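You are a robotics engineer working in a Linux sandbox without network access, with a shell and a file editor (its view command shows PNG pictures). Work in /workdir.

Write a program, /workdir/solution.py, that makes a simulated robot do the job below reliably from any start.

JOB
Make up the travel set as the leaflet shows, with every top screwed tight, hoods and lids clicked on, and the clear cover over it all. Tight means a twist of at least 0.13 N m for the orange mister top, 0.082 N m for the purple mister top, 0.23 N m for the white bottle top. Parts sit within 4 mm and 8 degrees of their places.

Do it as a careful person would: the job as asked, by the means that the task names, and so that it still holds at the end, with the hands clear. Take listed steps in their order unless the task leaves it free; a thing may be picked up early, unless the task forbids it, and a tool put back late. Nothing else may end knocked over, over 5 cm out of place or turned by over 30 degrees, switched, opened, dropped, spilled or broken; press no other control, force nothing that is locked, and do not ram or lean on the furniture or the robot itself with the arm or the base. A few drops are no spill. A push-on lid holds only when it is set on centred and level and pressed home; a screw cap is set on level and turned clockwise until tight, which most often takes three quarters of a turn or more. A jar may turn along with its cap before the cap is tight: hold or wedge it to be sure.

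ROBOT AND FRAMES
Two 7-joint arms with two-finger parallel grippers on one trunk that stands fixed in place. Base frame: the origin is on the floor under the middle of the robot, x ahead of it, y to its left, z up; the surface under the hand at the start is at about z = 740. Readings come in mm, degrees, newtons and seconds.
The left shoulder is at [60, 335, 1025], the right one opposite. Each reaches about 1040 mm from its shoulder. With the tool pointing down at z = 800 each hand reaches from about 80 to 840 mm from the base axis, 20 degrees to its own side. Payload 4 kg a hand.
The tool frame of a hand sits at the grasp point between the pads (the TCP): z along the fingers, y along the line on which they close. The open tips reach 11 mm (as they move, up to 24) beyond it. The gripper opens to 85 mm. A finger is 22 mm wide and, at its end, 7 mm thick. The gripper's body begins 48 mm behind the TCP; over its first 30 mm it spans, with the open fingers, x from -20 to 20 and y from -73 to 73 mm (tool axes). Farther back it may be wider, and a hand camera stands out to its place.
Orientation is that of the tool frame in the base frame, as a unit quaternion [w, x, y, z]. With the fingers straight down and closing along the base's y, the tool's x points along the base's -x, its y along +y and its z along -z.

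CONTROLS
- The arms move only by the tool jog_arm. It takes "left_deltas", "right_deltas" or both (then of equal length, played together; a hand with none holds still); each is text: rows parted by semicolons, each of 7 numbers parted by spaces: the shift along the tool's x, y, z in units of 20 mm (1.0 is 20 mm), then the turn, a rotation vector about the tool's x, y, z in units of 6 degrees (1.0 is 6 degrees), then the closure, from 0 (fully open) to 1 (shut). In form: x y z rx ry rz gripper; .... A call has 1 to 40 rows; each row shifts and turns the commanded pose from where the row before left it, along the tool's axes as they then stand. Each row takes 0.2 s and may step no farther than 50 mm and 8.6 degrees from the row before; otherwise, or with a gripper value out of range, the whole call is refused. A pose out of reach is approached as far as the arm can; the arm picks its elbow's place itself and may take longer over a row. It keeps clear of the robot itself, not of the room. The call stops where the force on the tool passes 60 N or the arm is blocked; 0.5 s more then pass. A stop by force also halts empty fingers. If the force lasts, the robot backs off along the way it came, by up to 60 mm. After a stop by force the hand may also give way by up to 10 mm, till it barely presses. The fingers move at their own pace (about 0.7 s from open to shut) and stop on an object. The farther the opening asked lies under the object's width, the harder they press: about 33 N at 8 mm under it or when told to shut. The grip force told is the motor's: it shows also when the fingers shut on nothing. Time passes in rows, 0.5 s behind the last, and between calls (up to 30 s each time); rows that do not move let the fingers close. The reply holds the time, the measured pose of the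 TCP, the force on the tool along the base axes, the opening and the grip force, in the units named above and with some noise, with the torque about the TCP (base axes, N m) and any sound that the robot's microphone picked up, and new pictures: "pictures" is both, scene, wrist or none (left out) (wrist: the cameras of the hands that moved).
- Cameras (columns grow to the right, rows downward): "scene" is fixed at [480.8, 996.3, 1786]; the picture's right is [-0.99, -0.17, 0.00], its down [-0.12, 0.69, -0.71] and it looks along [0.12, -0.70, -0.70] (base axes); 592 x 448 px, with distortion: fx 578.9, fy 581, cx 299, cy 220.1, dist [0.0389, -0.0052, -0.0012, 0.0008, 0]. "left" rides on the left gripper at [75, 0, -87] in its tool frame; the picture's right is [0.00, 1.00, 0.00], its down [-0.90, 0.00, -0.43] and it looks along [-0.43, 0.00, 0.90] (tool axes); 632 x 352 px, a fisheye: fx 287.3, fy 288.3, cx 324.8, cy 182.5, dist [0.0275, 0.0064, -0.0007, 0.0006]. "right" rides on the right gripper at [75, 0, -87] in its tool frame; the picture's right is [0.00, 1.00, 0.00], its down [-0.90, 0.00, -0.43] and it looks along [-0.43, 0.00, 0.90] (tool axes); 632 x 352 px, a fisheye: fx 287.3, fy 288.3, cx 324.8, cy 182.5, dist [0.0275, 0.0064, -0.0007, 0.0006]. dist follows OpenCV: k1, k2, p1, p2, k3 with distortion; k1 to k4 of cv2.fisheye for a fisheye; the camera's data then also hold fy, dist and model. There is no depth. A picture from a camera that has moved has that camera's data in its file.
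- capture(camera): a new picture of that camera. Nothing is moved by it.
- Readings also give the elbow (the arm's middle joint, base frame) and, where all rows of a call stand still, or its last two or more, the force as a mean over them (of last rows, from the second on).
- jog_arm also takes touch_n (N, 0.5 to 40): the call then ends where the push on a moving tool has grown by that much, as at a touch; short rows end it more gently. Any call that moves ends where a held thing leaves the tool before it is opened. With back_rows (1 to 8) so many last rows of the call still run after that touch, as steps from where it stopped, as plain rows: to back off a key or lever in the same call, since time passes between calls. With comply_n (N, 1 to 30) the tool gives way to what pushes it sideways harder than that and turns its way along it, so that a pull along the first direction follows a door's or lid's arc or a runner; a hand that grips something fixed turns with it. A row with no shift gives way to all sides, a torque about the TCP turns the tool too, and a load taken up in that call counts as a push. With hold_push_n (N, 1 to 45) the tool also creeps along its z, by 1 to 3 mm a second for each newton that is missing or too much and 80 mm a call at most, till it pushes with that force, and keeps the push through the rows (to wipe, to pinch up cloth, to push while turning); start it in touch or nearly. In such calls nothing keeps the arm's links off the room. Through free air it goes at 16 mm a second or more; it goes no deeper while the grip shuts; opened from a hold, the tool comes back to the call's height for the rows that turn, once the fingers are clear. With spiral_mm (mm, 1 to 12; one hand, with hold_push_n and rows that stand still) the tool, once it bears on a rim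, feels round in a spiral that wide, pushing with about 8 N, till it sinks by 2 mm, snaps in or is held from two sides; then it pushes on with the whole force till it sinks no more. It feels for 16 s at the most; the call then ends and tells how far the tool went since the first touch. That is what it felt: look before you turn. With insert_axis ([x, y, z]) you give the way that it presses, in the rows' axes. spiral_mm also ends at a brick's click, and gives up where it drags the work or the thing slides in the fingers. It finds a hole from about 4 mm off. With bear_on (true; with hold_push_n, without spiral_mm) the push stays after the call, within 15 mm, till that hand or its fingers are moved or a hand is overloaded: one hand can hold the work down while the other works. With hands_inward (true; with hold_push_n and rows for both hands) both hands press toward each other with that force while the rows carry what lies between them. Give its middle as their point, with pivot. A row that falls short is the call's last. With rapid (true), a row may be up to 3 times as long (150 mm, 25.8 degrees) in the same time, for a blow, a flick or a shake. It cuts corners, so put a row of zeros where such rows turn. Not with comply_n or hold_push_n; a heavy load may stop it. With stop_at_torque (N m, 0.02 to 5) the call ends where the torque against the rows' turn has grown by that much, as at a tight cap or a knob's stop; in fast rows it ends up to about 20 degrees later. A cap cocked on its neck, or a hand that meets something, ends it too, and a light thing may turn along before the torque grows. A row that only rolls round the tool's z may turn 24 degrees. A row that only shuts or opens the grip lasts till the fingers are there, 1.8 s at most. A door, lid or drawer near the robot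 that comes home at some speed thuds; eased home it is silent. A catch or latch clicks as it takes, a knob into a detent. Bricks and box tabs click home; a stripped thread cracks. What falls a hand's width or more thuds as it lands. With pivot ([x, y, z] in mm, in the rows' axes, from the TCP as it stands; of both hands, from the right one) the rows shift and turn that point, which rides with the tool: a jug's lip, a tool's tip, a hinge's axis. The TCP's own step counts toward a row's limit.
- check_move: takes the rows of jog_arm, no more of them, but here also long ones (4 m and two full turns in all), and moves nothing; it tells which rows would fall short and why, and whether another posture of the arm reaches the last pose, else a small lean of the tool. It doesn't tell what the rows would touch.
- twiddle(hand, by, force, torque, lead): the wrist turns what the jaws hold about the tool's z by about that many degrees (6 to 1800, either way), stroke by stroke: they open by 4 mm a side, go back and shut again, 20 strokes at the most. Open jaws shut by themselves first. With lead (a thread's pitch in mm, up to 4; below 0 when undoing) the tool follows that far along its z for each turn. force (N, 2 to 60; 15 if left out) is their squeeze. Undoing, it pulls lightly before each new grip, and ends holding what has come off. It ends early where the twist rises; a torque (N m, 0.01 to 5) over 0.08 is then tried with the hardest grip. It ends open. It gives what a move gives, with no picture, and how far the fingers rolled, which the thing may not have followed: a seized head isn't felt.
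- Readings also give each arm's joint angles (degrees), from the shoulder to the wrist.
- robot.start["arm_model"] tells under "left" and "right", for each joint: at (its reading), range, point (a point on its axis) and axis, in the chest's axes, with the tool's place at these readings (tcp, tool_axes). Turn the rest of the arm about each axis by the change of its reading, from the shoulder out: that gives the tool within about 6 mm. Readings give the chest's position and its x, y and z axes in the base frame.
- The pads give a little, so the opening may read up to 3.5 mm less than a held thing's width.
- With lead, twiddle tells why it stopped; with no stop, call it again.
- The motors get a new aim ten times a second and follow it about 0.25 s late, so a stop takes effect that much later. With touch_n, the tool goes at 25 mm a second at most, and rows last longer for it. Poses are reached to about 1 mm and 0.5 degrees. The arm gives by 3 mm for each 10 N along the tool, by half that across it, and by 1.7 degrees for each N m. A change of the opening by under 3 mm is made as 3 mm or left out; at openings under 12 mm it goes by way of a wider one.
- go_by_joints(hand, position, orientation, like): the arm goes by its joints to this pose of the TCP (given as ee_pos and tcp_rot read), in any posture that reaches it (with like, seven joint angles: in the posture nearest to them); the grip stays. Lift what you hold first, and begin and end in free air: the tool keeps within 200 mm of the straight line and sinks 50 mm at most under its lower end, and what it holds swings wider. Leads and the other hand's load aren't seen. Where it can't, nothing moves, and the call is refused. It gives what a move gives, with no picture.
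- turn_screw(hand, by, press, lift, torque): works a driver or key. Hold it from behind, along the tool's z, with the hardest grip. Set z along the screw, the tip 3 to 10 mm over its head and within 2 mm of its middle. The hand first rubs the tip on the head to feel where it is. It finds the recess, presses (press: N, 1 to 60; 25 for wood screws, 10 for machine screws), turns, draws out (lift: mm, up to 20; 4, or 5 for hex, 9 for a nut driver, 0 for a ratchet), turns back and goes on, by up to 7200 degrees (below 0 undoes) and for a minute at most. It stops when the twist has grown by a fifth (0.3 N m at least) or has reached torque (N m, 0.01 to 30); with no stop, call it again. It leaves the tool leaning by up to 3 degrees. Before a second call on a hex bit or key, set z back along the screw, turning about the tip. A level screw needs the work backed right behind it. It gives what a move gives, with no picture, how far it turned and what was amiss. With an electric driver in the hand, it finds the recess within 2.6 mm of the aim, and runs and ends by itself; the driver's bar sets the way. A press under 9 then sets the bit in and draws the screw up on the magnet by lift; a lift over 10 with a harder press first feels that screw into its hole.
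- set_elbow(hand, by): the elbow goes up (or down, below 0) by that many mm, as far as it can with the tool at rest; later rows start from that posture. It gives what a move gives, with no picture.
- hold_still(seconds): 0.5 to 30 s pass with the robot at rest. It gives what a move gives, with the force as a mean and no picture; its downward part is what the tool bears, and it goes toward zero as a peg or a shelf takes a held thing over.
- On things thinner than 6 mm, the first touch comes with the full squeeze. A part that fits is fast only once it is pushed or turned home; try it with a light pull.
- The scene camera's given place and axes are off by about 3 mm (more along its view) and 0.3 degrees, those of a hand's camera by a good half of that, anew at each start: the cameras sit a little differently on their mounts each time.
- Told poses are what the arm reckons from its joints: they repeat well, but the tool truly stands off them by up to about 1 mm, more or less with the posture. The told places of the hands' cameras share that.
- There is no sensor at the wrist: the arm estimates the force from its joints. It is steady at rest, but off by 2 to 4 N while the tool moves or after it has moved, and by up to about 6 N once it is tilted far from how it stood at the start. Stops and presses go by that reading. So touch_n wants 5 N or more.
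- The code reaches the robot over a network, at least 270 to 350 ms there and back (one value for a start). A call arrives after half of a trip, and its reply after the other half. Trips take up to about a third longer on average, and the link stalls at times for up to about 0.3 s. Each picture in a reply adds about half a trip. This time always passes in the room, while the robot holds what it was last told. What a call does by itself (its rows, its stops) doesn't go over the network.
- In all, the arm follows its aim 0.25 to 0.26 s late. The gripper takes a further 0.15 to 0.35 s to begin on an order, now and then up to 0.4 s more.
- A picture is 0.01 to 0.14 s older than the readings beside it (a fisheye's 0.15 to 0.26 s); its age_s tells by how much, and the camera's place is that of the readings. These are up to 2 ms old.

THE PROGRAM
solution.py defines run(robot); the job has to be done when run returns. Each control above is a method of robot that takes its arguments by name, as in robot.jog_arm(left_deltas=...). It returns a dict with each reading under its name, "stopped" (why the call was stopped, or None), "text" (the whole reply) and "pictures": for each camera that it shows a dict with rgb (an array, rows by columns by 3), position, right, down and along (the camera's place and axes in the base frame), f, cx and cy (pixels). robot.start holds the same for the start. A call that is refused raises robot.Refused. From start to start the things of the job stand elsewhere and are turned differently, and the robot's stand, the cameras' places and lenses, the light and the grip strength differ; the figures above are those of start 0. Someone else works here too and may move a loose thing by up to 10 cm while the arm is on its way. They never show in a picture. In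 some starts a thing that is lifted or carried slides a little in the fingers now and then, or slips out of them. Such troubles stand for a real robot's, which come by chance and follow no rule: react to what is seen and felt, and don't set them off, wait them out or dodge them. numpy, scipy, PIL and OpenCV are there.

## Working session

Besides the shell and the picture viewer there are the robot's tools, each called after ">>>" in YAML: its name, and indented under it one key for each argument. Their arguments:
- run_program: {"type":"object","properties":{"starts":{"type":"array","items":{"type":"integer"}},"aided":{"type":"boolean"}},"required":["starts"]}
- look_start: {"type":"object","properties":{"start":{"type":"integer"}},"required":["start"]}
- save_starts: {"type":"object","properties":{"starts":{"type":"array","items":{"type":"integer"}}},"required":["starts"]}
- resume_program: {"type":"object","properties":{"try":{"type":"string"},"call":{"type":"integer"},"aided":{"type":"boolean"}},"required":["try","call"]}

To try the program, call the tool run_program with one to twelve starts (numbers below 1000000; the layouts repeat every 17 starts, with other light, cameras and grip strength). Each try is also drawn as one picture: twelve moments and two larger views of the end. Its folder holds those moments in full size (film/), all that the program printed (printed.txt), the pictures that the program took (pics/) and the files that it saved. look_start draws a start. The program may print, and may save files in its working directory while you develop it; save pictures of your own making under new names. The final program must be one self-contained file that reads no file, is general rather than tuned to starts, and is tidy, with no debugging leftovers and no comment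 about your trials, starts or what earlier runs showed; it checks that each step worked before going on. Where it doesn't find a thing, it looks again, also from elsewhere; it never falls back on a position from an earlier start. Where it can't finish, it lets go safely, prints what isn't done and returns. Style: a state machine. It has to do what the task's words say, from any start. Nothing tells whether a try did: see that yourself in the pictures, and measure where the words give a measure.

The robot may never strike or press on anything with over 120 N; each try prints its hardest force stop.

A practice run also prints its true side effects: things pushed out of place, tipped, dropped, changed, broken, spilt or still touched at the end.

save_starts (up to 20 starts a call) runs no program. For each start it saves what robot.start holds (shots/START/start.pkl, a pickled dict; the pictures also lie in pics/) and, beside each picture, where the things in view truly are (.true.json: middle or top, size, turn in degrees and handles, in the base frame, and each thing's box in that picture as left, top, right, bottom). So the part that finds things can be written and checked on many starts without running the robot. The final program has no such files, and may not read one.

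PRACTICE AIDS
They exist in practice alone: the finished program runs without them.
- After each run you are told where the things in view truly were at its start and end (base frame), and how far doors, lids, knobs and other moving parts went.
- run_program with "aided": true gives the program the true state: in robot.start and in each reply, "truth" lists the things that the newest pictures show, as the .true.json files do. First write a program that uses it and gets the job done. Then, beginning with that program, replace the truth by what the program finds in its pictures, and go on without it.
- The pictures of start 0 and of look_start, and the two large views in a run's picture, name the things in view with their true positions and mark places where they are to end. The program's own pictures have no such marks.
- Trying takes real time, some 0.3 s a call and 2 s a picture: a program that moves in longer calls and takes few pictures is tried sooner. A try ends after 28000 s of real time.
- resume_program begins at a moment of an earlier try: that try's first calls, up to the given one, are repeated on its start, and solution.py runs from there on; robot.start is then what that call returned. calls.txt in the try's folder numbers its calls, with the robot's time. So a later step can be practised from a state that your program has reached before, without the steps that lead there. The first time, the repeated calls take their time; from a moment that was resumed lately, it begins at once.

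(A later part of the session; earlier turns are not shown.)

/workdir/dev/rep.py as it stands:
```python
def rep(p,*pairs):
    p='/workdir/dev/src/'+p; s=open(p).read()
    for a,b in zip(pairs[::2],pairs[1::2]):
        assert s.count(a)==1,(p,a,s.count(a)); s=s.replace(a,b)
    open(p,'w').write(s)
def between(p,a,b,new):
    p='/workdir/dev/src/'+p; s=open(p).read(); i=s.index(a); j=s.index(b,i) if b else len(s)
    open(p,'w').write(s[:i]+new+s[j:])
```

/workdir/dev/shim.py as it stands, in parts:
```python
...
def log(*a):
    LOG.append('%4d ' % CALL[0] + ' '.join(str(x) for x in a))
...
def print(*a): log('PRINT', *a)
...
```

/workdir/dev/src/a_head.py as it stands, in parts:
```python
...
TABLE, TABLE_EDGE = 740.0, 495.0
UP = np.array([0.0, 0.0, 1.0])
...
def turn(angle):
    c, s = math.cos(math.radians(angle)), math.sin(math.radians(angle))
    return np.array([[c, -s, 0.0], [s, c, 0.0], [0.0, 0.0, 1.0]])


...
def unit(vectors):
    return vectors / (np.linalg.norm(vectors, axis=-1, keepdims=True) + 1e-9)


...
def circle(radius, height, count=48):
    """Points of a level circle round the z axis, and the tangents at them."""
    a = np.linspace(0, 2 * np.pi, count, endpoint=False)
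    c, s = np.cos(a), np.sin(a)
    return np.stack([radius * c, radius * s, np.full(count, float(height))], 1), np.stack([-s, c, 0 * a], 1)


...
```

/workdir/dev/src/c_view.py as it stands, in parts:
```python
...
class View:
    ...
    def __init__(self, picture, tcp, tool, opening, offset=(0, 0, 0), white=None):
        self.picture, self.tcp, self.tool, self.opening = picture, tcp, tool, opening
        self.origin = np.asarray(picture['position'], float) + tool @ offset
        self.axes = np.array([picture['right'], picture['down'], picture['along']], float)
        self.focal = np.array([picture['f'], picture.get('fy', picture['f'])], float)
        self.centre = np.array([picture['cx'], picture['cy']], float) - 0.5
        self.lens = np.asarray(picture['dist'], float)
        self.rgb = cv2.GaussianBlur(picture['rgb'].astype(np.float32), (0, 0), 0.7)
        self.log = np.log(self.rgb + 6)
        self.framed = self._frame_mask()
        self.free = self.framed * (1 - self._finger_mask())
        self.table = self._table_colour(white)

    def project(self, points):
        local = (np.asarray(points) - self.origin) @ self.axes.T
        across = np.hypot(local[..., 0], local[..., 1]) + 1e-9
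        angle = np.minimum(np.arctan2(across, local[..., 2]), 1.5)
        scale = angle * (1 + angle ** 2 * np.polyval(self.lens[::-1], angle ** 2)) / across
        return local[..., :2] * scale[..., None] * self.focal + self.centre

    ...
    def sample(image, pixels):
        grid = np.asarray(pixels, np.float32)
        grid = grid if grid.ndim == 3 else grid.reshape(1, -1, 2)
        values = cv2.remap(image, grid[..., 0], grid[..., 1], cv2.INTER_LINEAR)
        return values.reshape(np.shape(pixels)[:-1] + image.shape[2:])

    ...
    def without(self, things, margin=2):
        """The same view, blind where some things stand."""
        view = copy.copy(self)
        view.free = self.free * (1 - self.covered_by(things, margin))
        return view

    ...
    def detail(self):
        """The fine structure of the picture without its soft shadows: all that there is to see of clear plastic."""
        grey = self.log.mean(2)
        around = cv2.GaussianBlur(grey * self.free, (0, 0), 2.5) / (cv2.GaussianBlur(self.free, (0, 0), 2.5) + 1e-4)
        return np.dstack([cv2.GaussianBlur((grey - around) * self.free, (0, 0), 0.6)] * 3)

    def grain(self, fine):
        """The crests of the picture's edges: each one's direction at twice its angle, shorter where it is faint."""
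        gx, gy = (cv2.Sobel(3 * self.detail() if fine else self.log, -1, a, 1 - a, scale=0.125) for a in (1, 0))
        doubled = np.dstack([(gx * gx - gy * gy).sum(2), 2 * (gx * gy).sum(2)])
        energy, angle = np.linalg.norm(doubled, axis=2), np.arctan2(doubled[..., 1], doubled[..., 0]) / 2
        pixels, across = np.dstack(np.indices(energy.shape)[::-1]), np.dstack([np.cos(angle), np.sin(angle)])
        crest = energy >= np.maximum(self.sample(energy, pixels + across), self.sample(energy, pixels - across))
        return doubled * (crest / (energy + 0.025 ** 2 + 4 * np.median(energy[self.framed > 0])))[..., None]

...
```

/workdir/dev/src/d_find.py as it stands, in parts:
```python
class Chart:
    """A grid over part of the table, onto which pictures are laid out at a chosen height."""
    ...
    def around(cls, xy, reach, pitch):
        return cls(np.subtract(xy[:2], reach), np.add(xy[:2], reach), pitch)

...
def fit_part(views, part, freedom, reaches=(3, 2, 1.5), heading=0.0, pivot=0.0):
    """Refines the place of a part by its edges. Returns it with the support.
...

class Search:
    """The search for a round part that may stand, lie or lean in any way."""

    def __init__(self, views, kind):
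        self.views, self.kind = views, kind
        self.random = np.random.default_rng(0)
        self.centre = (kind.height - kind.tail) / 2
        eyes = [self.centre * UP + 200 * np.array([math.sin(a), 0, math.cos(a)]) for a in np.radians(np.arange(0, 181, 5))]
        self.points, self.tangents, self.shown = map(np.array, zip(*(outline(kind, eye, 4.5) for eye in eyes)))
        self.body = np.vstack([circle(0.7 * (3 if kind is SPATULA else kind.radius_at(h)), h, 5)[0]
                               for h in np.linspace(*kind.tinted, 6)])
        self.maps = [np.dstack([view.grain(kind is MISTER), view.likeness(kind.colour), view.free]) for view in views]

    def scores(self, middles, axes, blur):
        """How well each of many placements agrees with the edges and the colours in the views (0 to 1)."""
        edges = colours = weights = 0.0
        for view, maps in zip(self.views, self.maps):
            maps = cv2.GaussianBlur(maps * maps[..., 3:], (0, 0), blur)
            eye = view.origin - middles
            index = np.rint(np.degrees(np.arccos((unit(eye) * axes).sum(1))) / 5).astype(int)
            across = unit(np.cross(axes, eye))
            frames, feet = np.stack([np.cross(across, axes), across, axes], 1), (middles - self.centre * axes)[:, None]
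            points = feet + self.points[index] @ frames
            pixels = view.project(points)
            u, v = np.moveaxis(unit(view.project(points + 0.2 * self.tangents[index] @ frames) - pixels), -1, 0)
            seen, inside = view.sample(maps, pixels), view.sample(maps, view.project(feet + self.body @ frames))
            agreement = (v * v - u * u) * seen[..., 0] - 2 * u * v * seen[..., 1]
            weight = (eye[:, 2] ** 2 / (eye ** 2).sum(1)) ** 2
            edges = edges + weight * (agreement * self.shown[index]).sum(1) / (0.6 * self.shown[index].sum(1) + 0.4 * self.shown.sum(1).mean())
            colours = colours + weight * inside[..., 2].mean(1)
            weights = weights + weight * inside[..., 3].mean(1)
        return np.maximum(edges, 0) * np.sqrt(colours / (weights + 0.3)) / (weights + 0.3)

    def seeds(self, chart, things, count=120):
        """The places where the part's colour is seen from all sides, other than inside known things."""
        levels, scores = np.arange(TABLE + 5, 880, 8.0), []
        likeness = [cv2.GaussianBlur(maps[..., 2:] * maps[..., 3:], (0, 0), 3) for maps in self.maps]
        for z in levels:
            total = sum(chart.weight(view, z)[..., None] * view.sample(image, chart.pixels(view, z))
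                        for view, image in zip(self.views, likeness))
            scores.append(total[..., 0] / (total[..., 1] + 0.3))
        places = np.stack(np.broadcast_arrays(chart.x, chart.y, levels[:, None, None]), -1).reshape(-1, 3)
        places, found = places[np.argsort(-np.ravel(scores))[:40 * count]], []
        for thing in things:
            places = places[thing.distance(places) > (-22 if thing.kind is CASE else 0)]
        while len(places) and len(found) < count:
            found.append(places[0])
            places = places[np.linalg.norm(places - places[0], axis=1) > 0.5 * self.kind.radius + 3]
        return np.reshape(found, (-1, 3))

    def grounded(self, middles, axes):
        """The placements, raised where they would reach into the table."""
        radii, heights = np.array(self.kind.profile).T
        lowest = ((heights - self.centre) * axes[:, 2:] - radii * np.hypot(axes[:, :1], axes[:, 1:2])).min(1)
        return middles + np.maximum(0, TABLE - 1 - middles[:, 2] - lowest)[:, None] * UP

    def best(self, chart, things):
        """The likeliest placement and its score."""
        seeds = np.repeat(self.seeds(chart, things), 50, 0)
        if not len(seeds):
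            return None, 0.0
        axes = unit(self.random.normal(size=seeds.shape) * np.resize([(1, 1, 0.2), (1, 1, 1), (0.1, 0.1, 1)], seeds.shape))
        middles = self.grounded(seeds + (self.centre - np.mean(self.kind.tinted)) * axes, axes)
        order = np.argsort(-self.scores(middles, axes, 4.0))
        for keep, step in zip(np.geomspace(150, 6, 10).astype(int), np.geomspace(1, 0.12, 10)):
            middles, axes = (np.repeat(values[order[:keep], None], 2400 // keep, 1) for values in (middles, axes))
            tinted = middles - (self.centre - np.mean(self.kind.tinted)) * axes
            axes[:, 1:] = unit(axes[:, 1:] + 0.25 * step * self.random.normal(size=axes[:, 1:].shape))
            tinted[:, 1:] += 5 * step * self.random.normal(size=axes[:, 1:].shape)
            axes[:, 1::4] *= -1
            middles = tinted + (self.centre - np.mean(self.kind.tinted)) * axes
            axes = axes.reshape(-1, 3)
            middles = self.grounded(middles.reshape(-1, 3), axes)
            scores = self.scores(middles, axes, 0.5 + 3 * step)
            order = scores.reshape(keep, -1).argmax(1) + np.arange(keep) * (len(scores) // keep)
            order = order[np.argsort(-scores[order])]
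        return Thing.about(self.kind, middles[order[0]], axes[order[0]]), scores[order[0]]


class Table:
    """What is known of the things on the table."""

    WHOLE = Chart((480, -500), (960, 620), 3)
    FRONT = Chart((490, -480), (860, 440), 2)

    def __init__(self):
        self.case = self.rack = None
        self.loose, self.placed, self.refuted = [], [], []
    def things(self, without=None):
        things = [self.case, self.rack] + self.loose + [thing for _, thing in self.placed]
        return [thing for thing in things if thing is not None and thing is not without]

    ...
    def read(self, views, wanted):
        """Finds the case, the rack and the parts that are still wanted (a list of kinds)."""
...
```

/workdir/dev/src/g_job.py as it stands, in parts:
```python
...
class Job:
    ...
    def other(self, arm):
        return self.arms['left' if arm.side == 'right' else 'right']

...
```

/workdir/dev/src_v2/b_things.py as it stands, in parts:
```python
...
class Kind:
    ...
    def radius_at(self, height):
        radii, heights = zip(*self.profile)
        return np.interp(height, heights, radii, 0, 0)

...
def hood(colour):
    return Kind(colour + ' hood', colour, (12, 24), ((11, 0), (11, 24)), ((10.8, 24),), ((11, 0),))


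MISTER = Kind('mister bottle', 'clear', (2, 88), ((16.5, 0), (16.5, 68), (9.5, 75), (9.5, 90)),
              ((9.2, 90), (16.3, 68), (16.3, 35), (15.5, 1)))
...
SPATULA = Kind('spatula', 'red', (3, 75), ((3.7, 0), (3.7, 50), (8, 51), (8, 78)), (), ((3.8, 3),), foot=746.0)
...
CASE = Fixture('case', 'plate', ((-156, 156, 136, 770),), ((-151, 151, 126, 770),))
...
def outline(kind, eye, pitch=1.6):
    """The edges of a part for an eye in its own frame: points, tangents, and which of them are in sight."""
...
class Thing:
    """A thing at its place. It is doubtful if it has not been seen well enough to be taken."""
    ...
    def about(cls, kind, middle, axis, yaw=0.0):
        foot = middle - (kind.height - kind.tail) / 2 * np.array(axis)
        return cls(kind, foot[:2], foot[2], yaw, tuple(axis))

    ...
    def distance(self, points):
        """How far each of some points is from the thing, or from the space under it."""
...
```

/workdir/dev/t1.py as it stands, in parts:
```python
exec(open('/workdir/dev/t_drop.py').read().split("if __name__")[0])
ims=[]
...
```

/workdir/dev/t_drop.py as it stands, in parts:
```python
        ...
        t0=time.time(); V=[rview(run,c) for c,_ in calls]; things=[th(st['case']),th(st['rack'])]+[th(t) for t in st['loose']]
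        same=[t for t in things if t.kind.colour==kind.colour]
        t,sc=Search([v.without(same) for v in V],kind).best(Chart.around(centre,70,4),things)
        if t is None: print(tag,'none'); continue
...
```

View /workdir/v/a.png

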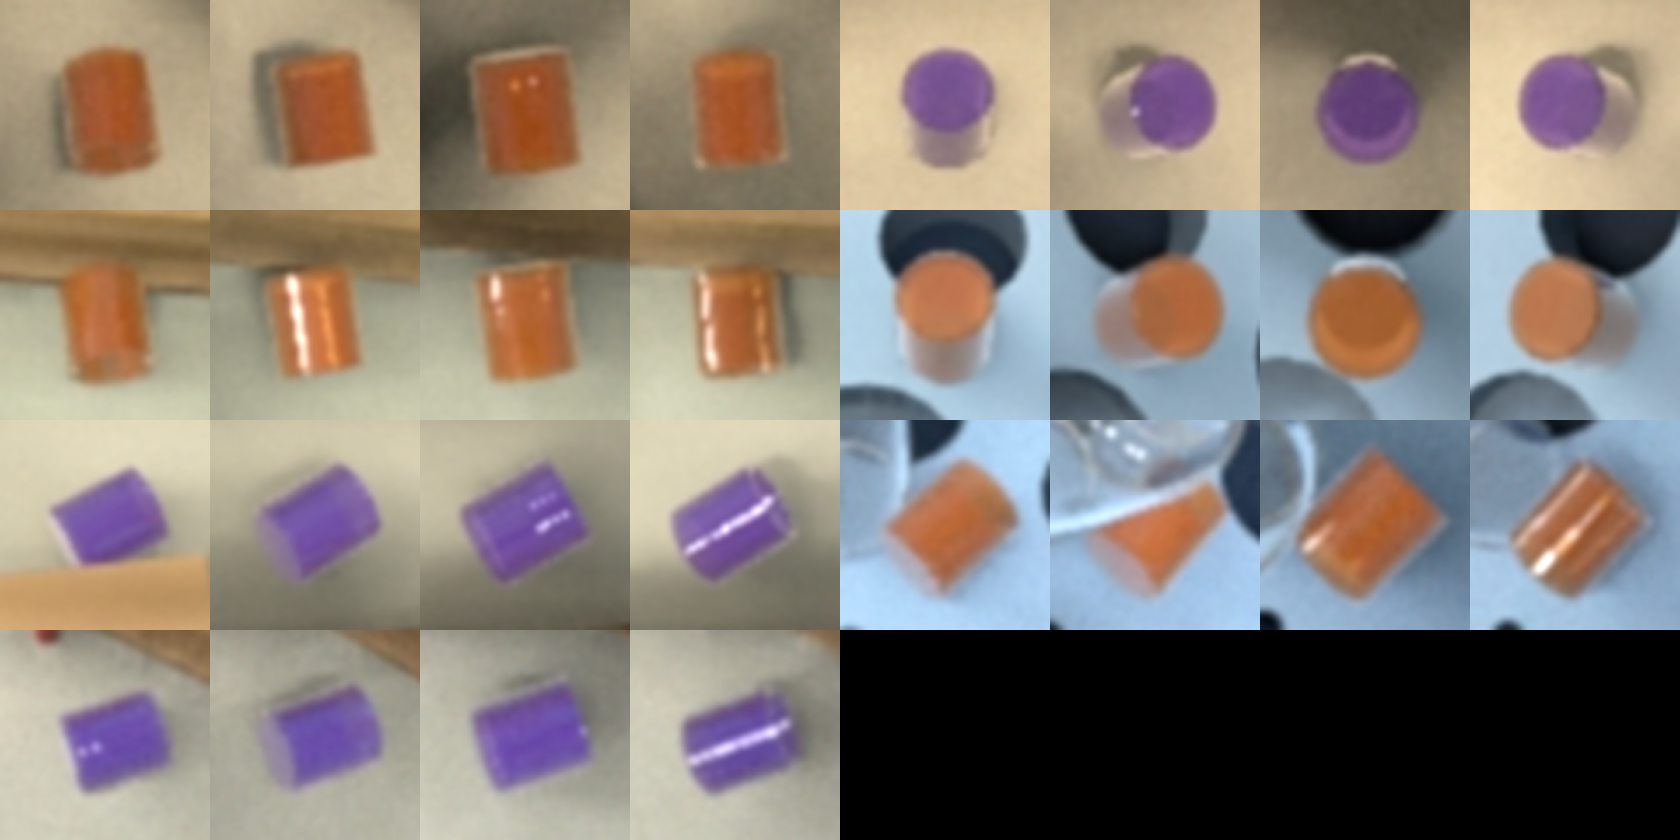

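```bash
cd /workdir/dev; cat > p.py <<'EOF'
exec(open('/workdir/dev/rep.py').read())
rep('c_view.py','def grain(self, fine):','def grain(self):','3 * self.detail() if fine else self.log','self.log')
rep('b_things.py',"colour, (12, 24), ((11, 0)","colour, (23, 24), ((11, 0)")
between('d_find.py','class Search:','class Table:','''class Search:
    """The search for a round part that may stand, lie or lean in any way, among things whose places are known."""

    def __init__(self, views, kind, things):
        self.kind, self.things = kind, things
        alike = [thing for thing in things if thing.kind.colour == kind.colour or kind is MISTER and thing.kind is not CASE]
        self.views = [view.without(alike) for view in views]
        self.maps = [self._maps(view) for view in self.views]
        self.random = np.random.default_rng(0)
        self.centre = (kind.height - kind.tail) / 2
        eyes = [self.centre * UP + 200 * np.array([math.sin(a), 0, math.cos(a)]) for a in np.radians(np.arange(0, 181, 5))]
        self.points, self.tangents, self.shown = map(np.array, zip(*(outline(kind, eye, 4.5) for eye in eyes)))
        self.body = np.vstack([circle(0.7 * (3 if kind is SPATULA else kind.radius_at(h)), h, 5)[0] @ turn(12 * i)
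                               for i, h in enumerate(np.linspace(*kind.tinted, 6))])

    def _maps(self, view):
        """For each pixel the grain, the likeness to the part's colour, and whether it can be seen."""
        grain = view.grain()
        if self.kind is MISTER:
            # Clear plastic shows as a tangle of edges that run every way.
            tangle = (cv2.GaussianBlur(np.linalg.norm(grain, axis=2), (0, 0), 4)
                      - np.linalg.norm(cv2.GaussianBlur(grain, (0, 0), 4), axis=2))
            likeness = np.clip(10 * tangle - 0.2, 0, 1) * (view.log[..., 1] > view.table[1] - 0.7)
        else:
            likeness = view.likeness(self.kind.colour)
        return (np.dstack([grain, likeness, view.free]) * view.free[..., None]).astype(np.float32)

    def scores(self, middles, axes, blur):
        """How well each of many placements agrees with the edges and the colours in the views (0 to 1)."""
        edges = colours = weights = 0.0
        for view, maps in zip(self.views, self.maps):
            maps = cv2.GaussianBlur(maps, (0, 0), blur)
            eye = view.origin - middles
            index = np.rint(np.degrees(np.arccos((unit(eye) * axes).sum(1))) / 5).astype(int)
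            across = unit(np.cross(axes, eye))
            frames, feet = np.stack([np.cross(across, axes), across, axes], 1), (middles - self.centre * axes)[:, None]
            points, shown = feet + self.points[index] @ frames, self.shown[index]
            pixels = view.project(points)
            u, v = np.moveaxis(unit(view.project(points + 0.2 * self.tangents[index] @ frames) - pixels), -1, 0)
            seen, inside = view.sample(maps, pixels), view.sample(maps, view.project(feet + self.body @ frames))
            agreement = np.clip(2.5 * blur * ((v * v - u * u) * seen[..., 0] - 2 * u * v * seen[..., 1]), -0.3, 1)
            weight = (eye[:, 2] ** 2 / (eye ** 2).sum(1)) ** 2
            edges = edges + weight * (agreement * shown).sum(1) / (0.5 * shown.sum(1) + 0.5 * self.shown.sum(1).mean())
            colours = colours + weight * inside[..., 2].mean(1)
            weights = weights + weight * inside[..., 3].mean(1)
        return np.maximum(edges, 0) * np.sqrt(colours / (weights + 0.3)) / (weights + 0.3)

    def seeds(self, chart, count=120):
        """The places where the part's colour is seen from all sides, other than inside known things."""
        levels, scores = np.arange(TABLE + 5, 880, 8.0), []
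        likeness = [cv2.GaussianBlur(maps[..., 2:], (0, 0), 3) for maps in self.maps]
        for z in levels:
            total = sum(chart.weight(view, z)[..., None] * view.sample(image, chart.pixels(view, z))
                        for view, image in zip(self.views, likeness))
            scores.append(total[..., 0] / (total[..., 1] + 0.3) * (chart.x > TABLE_EDGE))
        places = np.stack(np.broadcast_arrays(chart.x, chart.y, levels[:, None, None]), -1).reshape(-1, 3)
        places, found = places[np.argsort(-np.ravel(scores))[:40 * count]], []
        for thing in self.things:
            places = places[thing.distance(places) > (-22 if thing.kind is CASE else 0)]
        while len(places) and len(found) < count:
            found.append(places[0])
            places = places[np.linalg.norm(places - places[0], axis=1) > 0.5 * self.kind.radius + 3]
        return np.reshape(found, (-1, 3))

    def grounded(self, middles, axes):
        """The placements, raised where they would reach into the table."""
        radii, heights = np.array(self.kind.profile).T
        lowest = ((heights - self.centre) * axes[:, 2:] - radii * np.hypot(axes[:, :1], axes[:, 1:2])).min(1)
        return middles + np.maximum(0, TABLE - 1 - middles[:, 2] - lowest)[:, None] * UP

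    @staticmethod
    def fittest(middles, axes, scores, count):
        """The best placements that differ from each other."""
        order, kept = np.argsort(-scores), []
        while len(order) and len(kept) < count:
            kept.append(order[0])
            order = order[(np.linalg.norm(middles[order] - middles[order[0]], axis=1) > 6) | (axes[order] @ axes[order[0]] < 0.95)]
        return middles[kept], axes[kept]

    def best(self, chart):
        """The likeliest placement and its score."""
        seeds, lever = np.repeat(self.seeds(chart), 50, 0), self.centre - np.mean(self.kind.tinted)
        if not len(seeds):
            return None, 0.0
        axes = unit(self.random.normal(size=seeds.shape) * np.resize([(1, 1, 0.2), (1, 1, 1), (0.1, 0.1, 1)], seeds.shape))
        middles = self.grounded(seeds + lever * axes, axes)
        scores = self.scores(middles, axes, 4.0)
        for count, step in zip(np.geomspace(150, 8, 10).astype(int), np.geomspace(1, 0.15, 10)):
            middles, axes = (np.repeat(values, 2400 // count, 0) for values in self.fittest(middles, axes, scores, count))
            tinted, sway = middles - lever * axes, step * self.random.uniform(size=(len(axes), 1))
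            axes = unit(axes + 0.4 * sway * self.random.normal(size=axes.shape))
            middles = tinted + 8 * sway * self.random.normal(size=axes.shape) + lever * axes
            axes[::4] *= -1
            middles = self.grounded(middles, axes)
            scores = self.scores(middles, axes, 0.5 + 3 * step)
        fits = [fit_part(self.views, Thing.about(self.kind, middle, axis), (2, 2, 2, 6, 6, 6), pivot=self.centre)[0]
                for middle, axis in zip(*self.fittest(middles, axes, scores, 6))]
        fits += [Thing.about(self.kind, fit.middle, -np.array(fit.axis)) for fit in fits]
        scores = self.scores(np.array([fit.middle for fit in fits]), np.array([fit.axis for fit in fits]), 0.9)
        return fits[np.argmax(scores)], scores.max()


''')
s=open('t_drop.py').read()
s=s.replace("""        same=[t for t in things if t.kind.colour==kind.colour]
        t,sc=Search([v.without(same) for v in V],kind).best(Chart.around(centre,70,4),things)""","""        t,sc=Search(V,kind,things).best(Chart.around(centre,70,4))""")
open('t_drop.py','w').write(s)
EOF
python p.py; (python t_drop.py a 5 6 > /tmp/a.txt & python t_drop.py b 7 8 > /tmp/b.txt; wait); cat /tmp/a.txt /tmp/b.txt | sed 's/[][(),]//g'
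```

```text
5.0 mister bot sc0.25 sup0.47 tilt 1 low 770.6 0 1 1 0 4s
5.1 orange mis sc0.26 sup0.66 tilt 88 low 765.0 1 1 2 87 3s
5.2 orange hoo sc0.22 sup0.56 tilt 87 low 737.5 0 1 -2 90 2s
5.3 white bott sc0.08 sup0.38 tilt 94 low 744.5 None 2s
5.4 green bott sc0.51 sup0.75 tilt 1 low 740.2 0 1 0 0 3s
5.5 cream pot  sc0.34 sup0.58 tilt 91 low 740.4 1 0 0 90 4s
5.6 pot lid    sc0.48 sup0.52 tilt 172 low 736.4 None 3s
5.7 dropper    sc0.31 sup0.68 tilt 88 low 741.1 -2 0 2 87 2s
5.8 spatula    sc0.43 sup0.79 tilt 91 low 736.4 -3 0 1 90 2s
5.9 purple mis sc0.34 sup0.66 tilt 88 low 763.1 1 1 1 86 3s
5.10 purple hoo sc0.50 sup0.75 tilt 1 low 738.5 0 0 -1 0 2s
5.11 yellow bot sc0.42 sup0.71 tilt 0 low 770.9 0 0 1 0 3s
5.12 pot lid    sc0.49 sup0.61 tilt 180 low 740.9 None 3s
5.13 cream pot  sc0.34 sup0.62 tilt 91 low 740.3 0 0 0 90 4s
5.14 pink bottl sc0.45 sup0.63 tilt 89 low 739.1 0 -1 0 90 3s
5.15 mister bot sc0.10 sup0.35 tilt 93 low 740.0 1 -1 1 90 3s
6.0 mister bot sc0.20 sup0.45 tilt 1 low 768.2 0 2 -2 0 4s
6.1 orange mis sc0.23 sup0.58 tilt 91 low 740.7 -3 0 1 90 3s
6.2 orange hoo sc0.22 sup0.59 tilt 87 low 735.6 -1 -1 -4 90 2s
6.3 white bott sc0.10 sup0.31 tilt 90 low 844.8 None 3s
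6.4 green bott sc0.27 sup0.55 tilt 90 low 740.1 1 1 1 90 3s
6.5 pot lid    sc0.42 sup0.58 tilt 179 low 739.8 None 3s
6.6 funnel     sc0.37 sup0.68 tilt 15 low 761.5 0 3 -1 15 2s
6.7 spatula    sc0.38 sup0.72 tilt 90 low 736.5 -1 0 1 90 2s
6.8 purple mis sc0.34 sup0.55 tilt 123 low 739.0 1 0 -1 122 3s
6.9 white bott sc0.42 sup0.74 tilt 1 low 769.6 None 2s
6.10 yellow bot sc0.47 sup0.72 tilt 49 low 736.9 0 -1 0 50 3s
6.11 pot lid    sc0.49 sup0.53 tilt 170 low 736.6 None 3s
6.12 white bott sc0.39 sup0.70 tilt 91 low 739.1 None 2s
6.13 mister bot sc0.20 sup0.43 tilt 1 low 767.0 1 2 -3 0 3s
7.0 mister bot sc0.19 sup0.44 tilt 1 low 769.1 0 1 -1 0 4s
7.1 orange mis sc0.33 sup0.66 tilt 90 low 740.5 1 -1 0 90 3s
7.2 orange hoo sc0.36 sup0.75 tilt 1 low 769.0 0 1 -1 0 2s
7.3 white bott sc0.23 sup0.37 tilt 162 low 831.3 None 3s
7.4 green bott sc0.44 sup0.60 tilt 89 low 769.6 1 0 0 90 3s
7.5 pot lid    sc0.45 sup0.57 tilt 179 low 740.5 None 3s
7.6 purple mis sc0.27 sup0.65 tilt 153 low 745.7 1 1 -2 153 3s
7.7 purple hoo sc0.26 sup0.45 tilt 83 low 747.7 3 3 9 90 2s
7.8 white bott sc0.34 sup0.69 tilt 92 low 740.5 None 3s
7.9 yellow bot sc0.04 sup0.25 tilt 87 low 757.5 None 3s
7.10 pot lid    sc0.48 sup0.78 tilt 3 low 738.9 None 3s
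7.11 cream pot  sc0.51 sup0.73 tilt 0 low 739.3 -1 0 -1 0 4s
7.12 pink bottl sc0.38 sup0.67 tilt 89 low 769.0 0 0 0 88 3s
7.13 mister bot sc0.19 sup0.40 tilt 0 low 767.8 -1 1 -2 0 3s
8.0 mister bot sc0.21 sup0.44 tilt 0 low 770.8 0 1 1 0 3s
8.1 orange mis sc0.14 sup0.60 tilt 89 low 741.9 -3 -2 2 90 3s
8.2 orange hoo sc0.16 sup0.39 tilt 22 low 758.1 6 2 -8 90 2s
8.3 white bott sc0.40 sup0.67 tilt 2 low 769.6 None 2s
8.4 green bott sc0.43 sup0.60 tilt 0 low 769.5 0 2 0 0 3s
8.5 pot lid    sc0.43 sup0.63 tilt 1 low 769.7 None 3s
8.6 funnel     sc0.37 sup0.55 tilt 109 low 740.3 0 0 1 110 2s
8.7 dropper    sc0.25 sup0.55 tilt 88 low 739.6 0 1 0 87 2s
8.8 spatula    sc0.19 sup0.52 tilt 0 low 737.8 -1 0 -2 0 2s
8.9 purple mis sc0.34 sup0.66 tilt 92 low 740.0 -1 1 1 90 3s
8.10 purple hoo sc0.20 sup0.34 tilt 164 low 736.8 1 -3 0 90 2s
8.11 yellow bot sc0.02 sup0.12 tilt 72 low 825.2 None 3s
8.12 pot lid    sc0.35 sup0.69 tilt 4 low 769.3 None 3s
8.13 cream pot  sc0.50 sup0.69 tilt 1 low 769.4 0 2 0 0 3s
8.14 pink bottl sc0.05 sup0.24 tilt 141 low 836.7 None 3s
8.15 mister bot sc0.24 sup0.41 tilt 1 low 769.6 0 0 0 0 3s
```

```bash
cd /workdir; cat > dev/tw.py <<'EOF'
import re,sys,glob,numpy as np
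for d in sorted(glob.glob('/workdir/runs/%s*'%sys.argv[1]),key=lambda d:int(d.split('start')[1])):
    out=[]
    for l in open(d+'/log.txt'):
        m=re.search(r'== screw (.*)',l)
        if m: out.append([m.group(1)[0],[]])
        m=re.search(r'stroke (\d+) twist (\S+)',l)
        if m: out[-1][1].append((int(m.group(1)),float(m.group(2))))
    s=''
    for n,v in out:
        f=[t for a,t in v if 60<a<380]
        if f: s+='%s %3.0f±%2.0f >%3.0f %3.0f | '%(n,100*np.median(f),100*np.std(f),100*v[-2][1],100*v[-1][1])
    print(d.split('start')[1].rjust(2),s)
EOF
python dev/tw.py 038; grep -A14 "== screw white bottle top at well 3" runs/038_start13/log.txt | tail -1 >/dev/null; awk '/== screw white bottle top at well 3/{f=1} f&&/stroke/{n++} f&&n>=10&&n<14' runs/038_start13/log.txt | cut -c1-150 | head -12
```

```text
 5 o -16± 8 > 22  32 | p -10± 4 > 31  33 | w  -3± 4 > 36  56 | w  -4± 4 > 38  47 | w   0± 3 > 64  60 | 
 6 o  -4± 4 > 43  49 | p  -4± 5 > 37  47 | w  -6± 4 > 62  49 | w   6± 4 > 48  48 | w  -7± 3 > 65  62 | 
 7 o   2± 4 > 48  54 | p  -4± 5 > 34  50 | w   5± 5 > 57  49 | w -10± 3 > 36  49 | w   2± 4 > 37  59 | 
 8 o  -2± 4 > 42  40 | p   4± 3 > 34  45 | w   4± 4 > 64  60 | w   0± 4 > 38  60 | w   8± 4 > 60  69 | 
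 9 o   0± 5 > 29  50 | p   7± 2 > 65  79 | w   5± 3 > 79  75 | w   0± 4 > 75  58 | w   2± 4 > 72  77 | 
10 o   8± 3 > 42  61 | p   6± 4 > 49  43 | w  -4± 3 > 69  60 | w  -4± 4 > 38  45 | w   0± 4 > 74  64 | 
11 o -10± 6 > 40  57 | p  -6± 3 > 58  48 | w  -4± 4 > 48  62 | w   6± 3 > 60  71 | w   0± 3 > 73  96 | 
12 o   0± 7 > 36  45 | p  -2± 4 > 56  47 | w  -5± 3 > 41  47 | w -12± 9 > 37  37 | w -10± 5 > 75  52 | 
13 o   4± 2 > 50  55 | p  12± 3 > 51  47 | w   2± 4 > 61  47 | w   7± 2 > 65  41 | w  -3± 3 > 49  54 | 
14 o   4± 3 > 34  30 | p  -1± 3 > 68  52 | w -10± 5 > 58  58 | w  -1± 3 > 43  60 | w   0± 3 > 54  42 | 
15 o -12± 3 > 33  31 | p  -2± 3 > 42  49 | w  -4± 5 > 40  44 | w  -8± 5 > 33  39 | w  -1± 5 > 73  71 | 
16 o   0± 3 > 69  49 | p  -4± 2 > 50  54 | w  -4± 3 > 34  99 | w  -4± 5 > 95  80 | w -20± 6 > 42  31 | 
 330     stroke 180 twist 0.00 [ 0.13 -0.59  2.73]
 331   . jog r 873s [742.74  50.95 841.71] h92.7 l52.0 r-0.1 F [1.5, -0.9, -1.0] o 34.1 0.0 J   
 332   . jog r 876s [743.46  49.84 841.81] h72.9 l52.0 r-0.1 F [-0.2, -1.2, 4.6] o 26.8 30.4 J   
 332     stroke 200 twist 0.02 [ 0.48 -0.49  3.59]
 333   . jog r 879s [743.59  49.35 841.51] h92.5 l52.0 r-0.1 F [-0.5, 0.7, -0.7] o 34.1 0.0 J   
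 334   . jog r 883s [743.14  49.72 841.61] h72.8 l52.0 r0.3 F [-0.7, -1.9, 3.3] o 26.8 25.4 J   
 334     stroke 220 twist 0.11 [ 0.15 -0.61  3.56]
 335   . jog r 886s [743.16  50.15 841.32] h92.5 l52.0 r-0.2 F [0.3, -1.3, -0.2] o 34.1 0.1 J   
 336   . jog r 889s [743.11  50.03 841.32] h72.9 l52.0 r0.3 F [-1.2, -1.0, 2.8] o 26.8 25.0 J   
 336     stroke 240 twist 0.02 [ 0.12 -0.29  3.45]
 337   . jog r 891s [743.81  50.23 840.89] h92.8 l51.9 r-0.3 F [-0.3, -0.7, 0.4] o 34.1 0.2 J   
 338   . jog r 894s [742.88  49.7  841.01] h72.5 l52.0 r0.4 F [1.5, -2.5, 3.6] o 27.3 24.6 J   
```

```bash
cd /workdir; cat > dev/pr.py <<'EOF'
import re,sys,glob,collections
R=collections.defaultdict(list)
for d in sorted(glob.glob('/workdir/runs/%s*'%sys.argv[1]),key=lambda d:int(d.split('start')[1])):
    st=None
    for l in open(d+'/log.txt'):
        m=re.search(r'== (\w+) (.*)',l)
        if m:
            st=m.group(1); name=' '.join(m.group(2).split(' at ')[0].split()[-2:])
            if st=='insert': cur=[]; R[name].append(cur)
        m=re.search(r"\[\s*\S+\s+\S+\s+([\d.]+)\s*\] h.*'touch_n': ([69])",l)
        if st=='insert' and m: cur.append((float(m.group(1)),m.group(2)))
for n,v in R.items():
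    print(n,'final %.1f..%.1f'%(min(c[-1][0] for c in v),max(c[-1][0] for c in v)),'|',' | '.join(' '.join('%.0f%s'%(z-c[-1][0],'!'*(k=='9')) for z,k in c[:-1]) for c in v if len(c)>1))
EOF
python dev/pr.py 038
```

```text
mister bottle final 806.9..809.3 | 18 17! 17 | 17
green bottle final 802.3..803.7 | 17
yellow bottle final 802.5..803.7 | 18 | 17
pink bottle final 802.5..803.9 | 
mister top final 845.0..846.5 | 9 | 9 9 9 9 9 | 9 9 | 9 9 | 9 | 9 | 9 9 8 9 9 9 | 9 9 9 9 8 | 8 9 9 | 9 9 | 9 9 | 9 9 8 8 9 9 8 9
orange hood final 861.2..863.6 | 
purple hood final 861.3..863.1 | 
bottle top final 842.9..845.3 | 8 | 8 9 9 9 9 9 | 9 8 9 9 9 9 | 9 9 | 9 9
cream pot final 785.8..787.5 | 
pot lid final 798.0..799.5 | 
funnel final 809.3..810.7 | 
dropper final 817.5..819.0 | 
spatula final 815.6..817.5 | 
cover final 891.5..894.2 | 8
```

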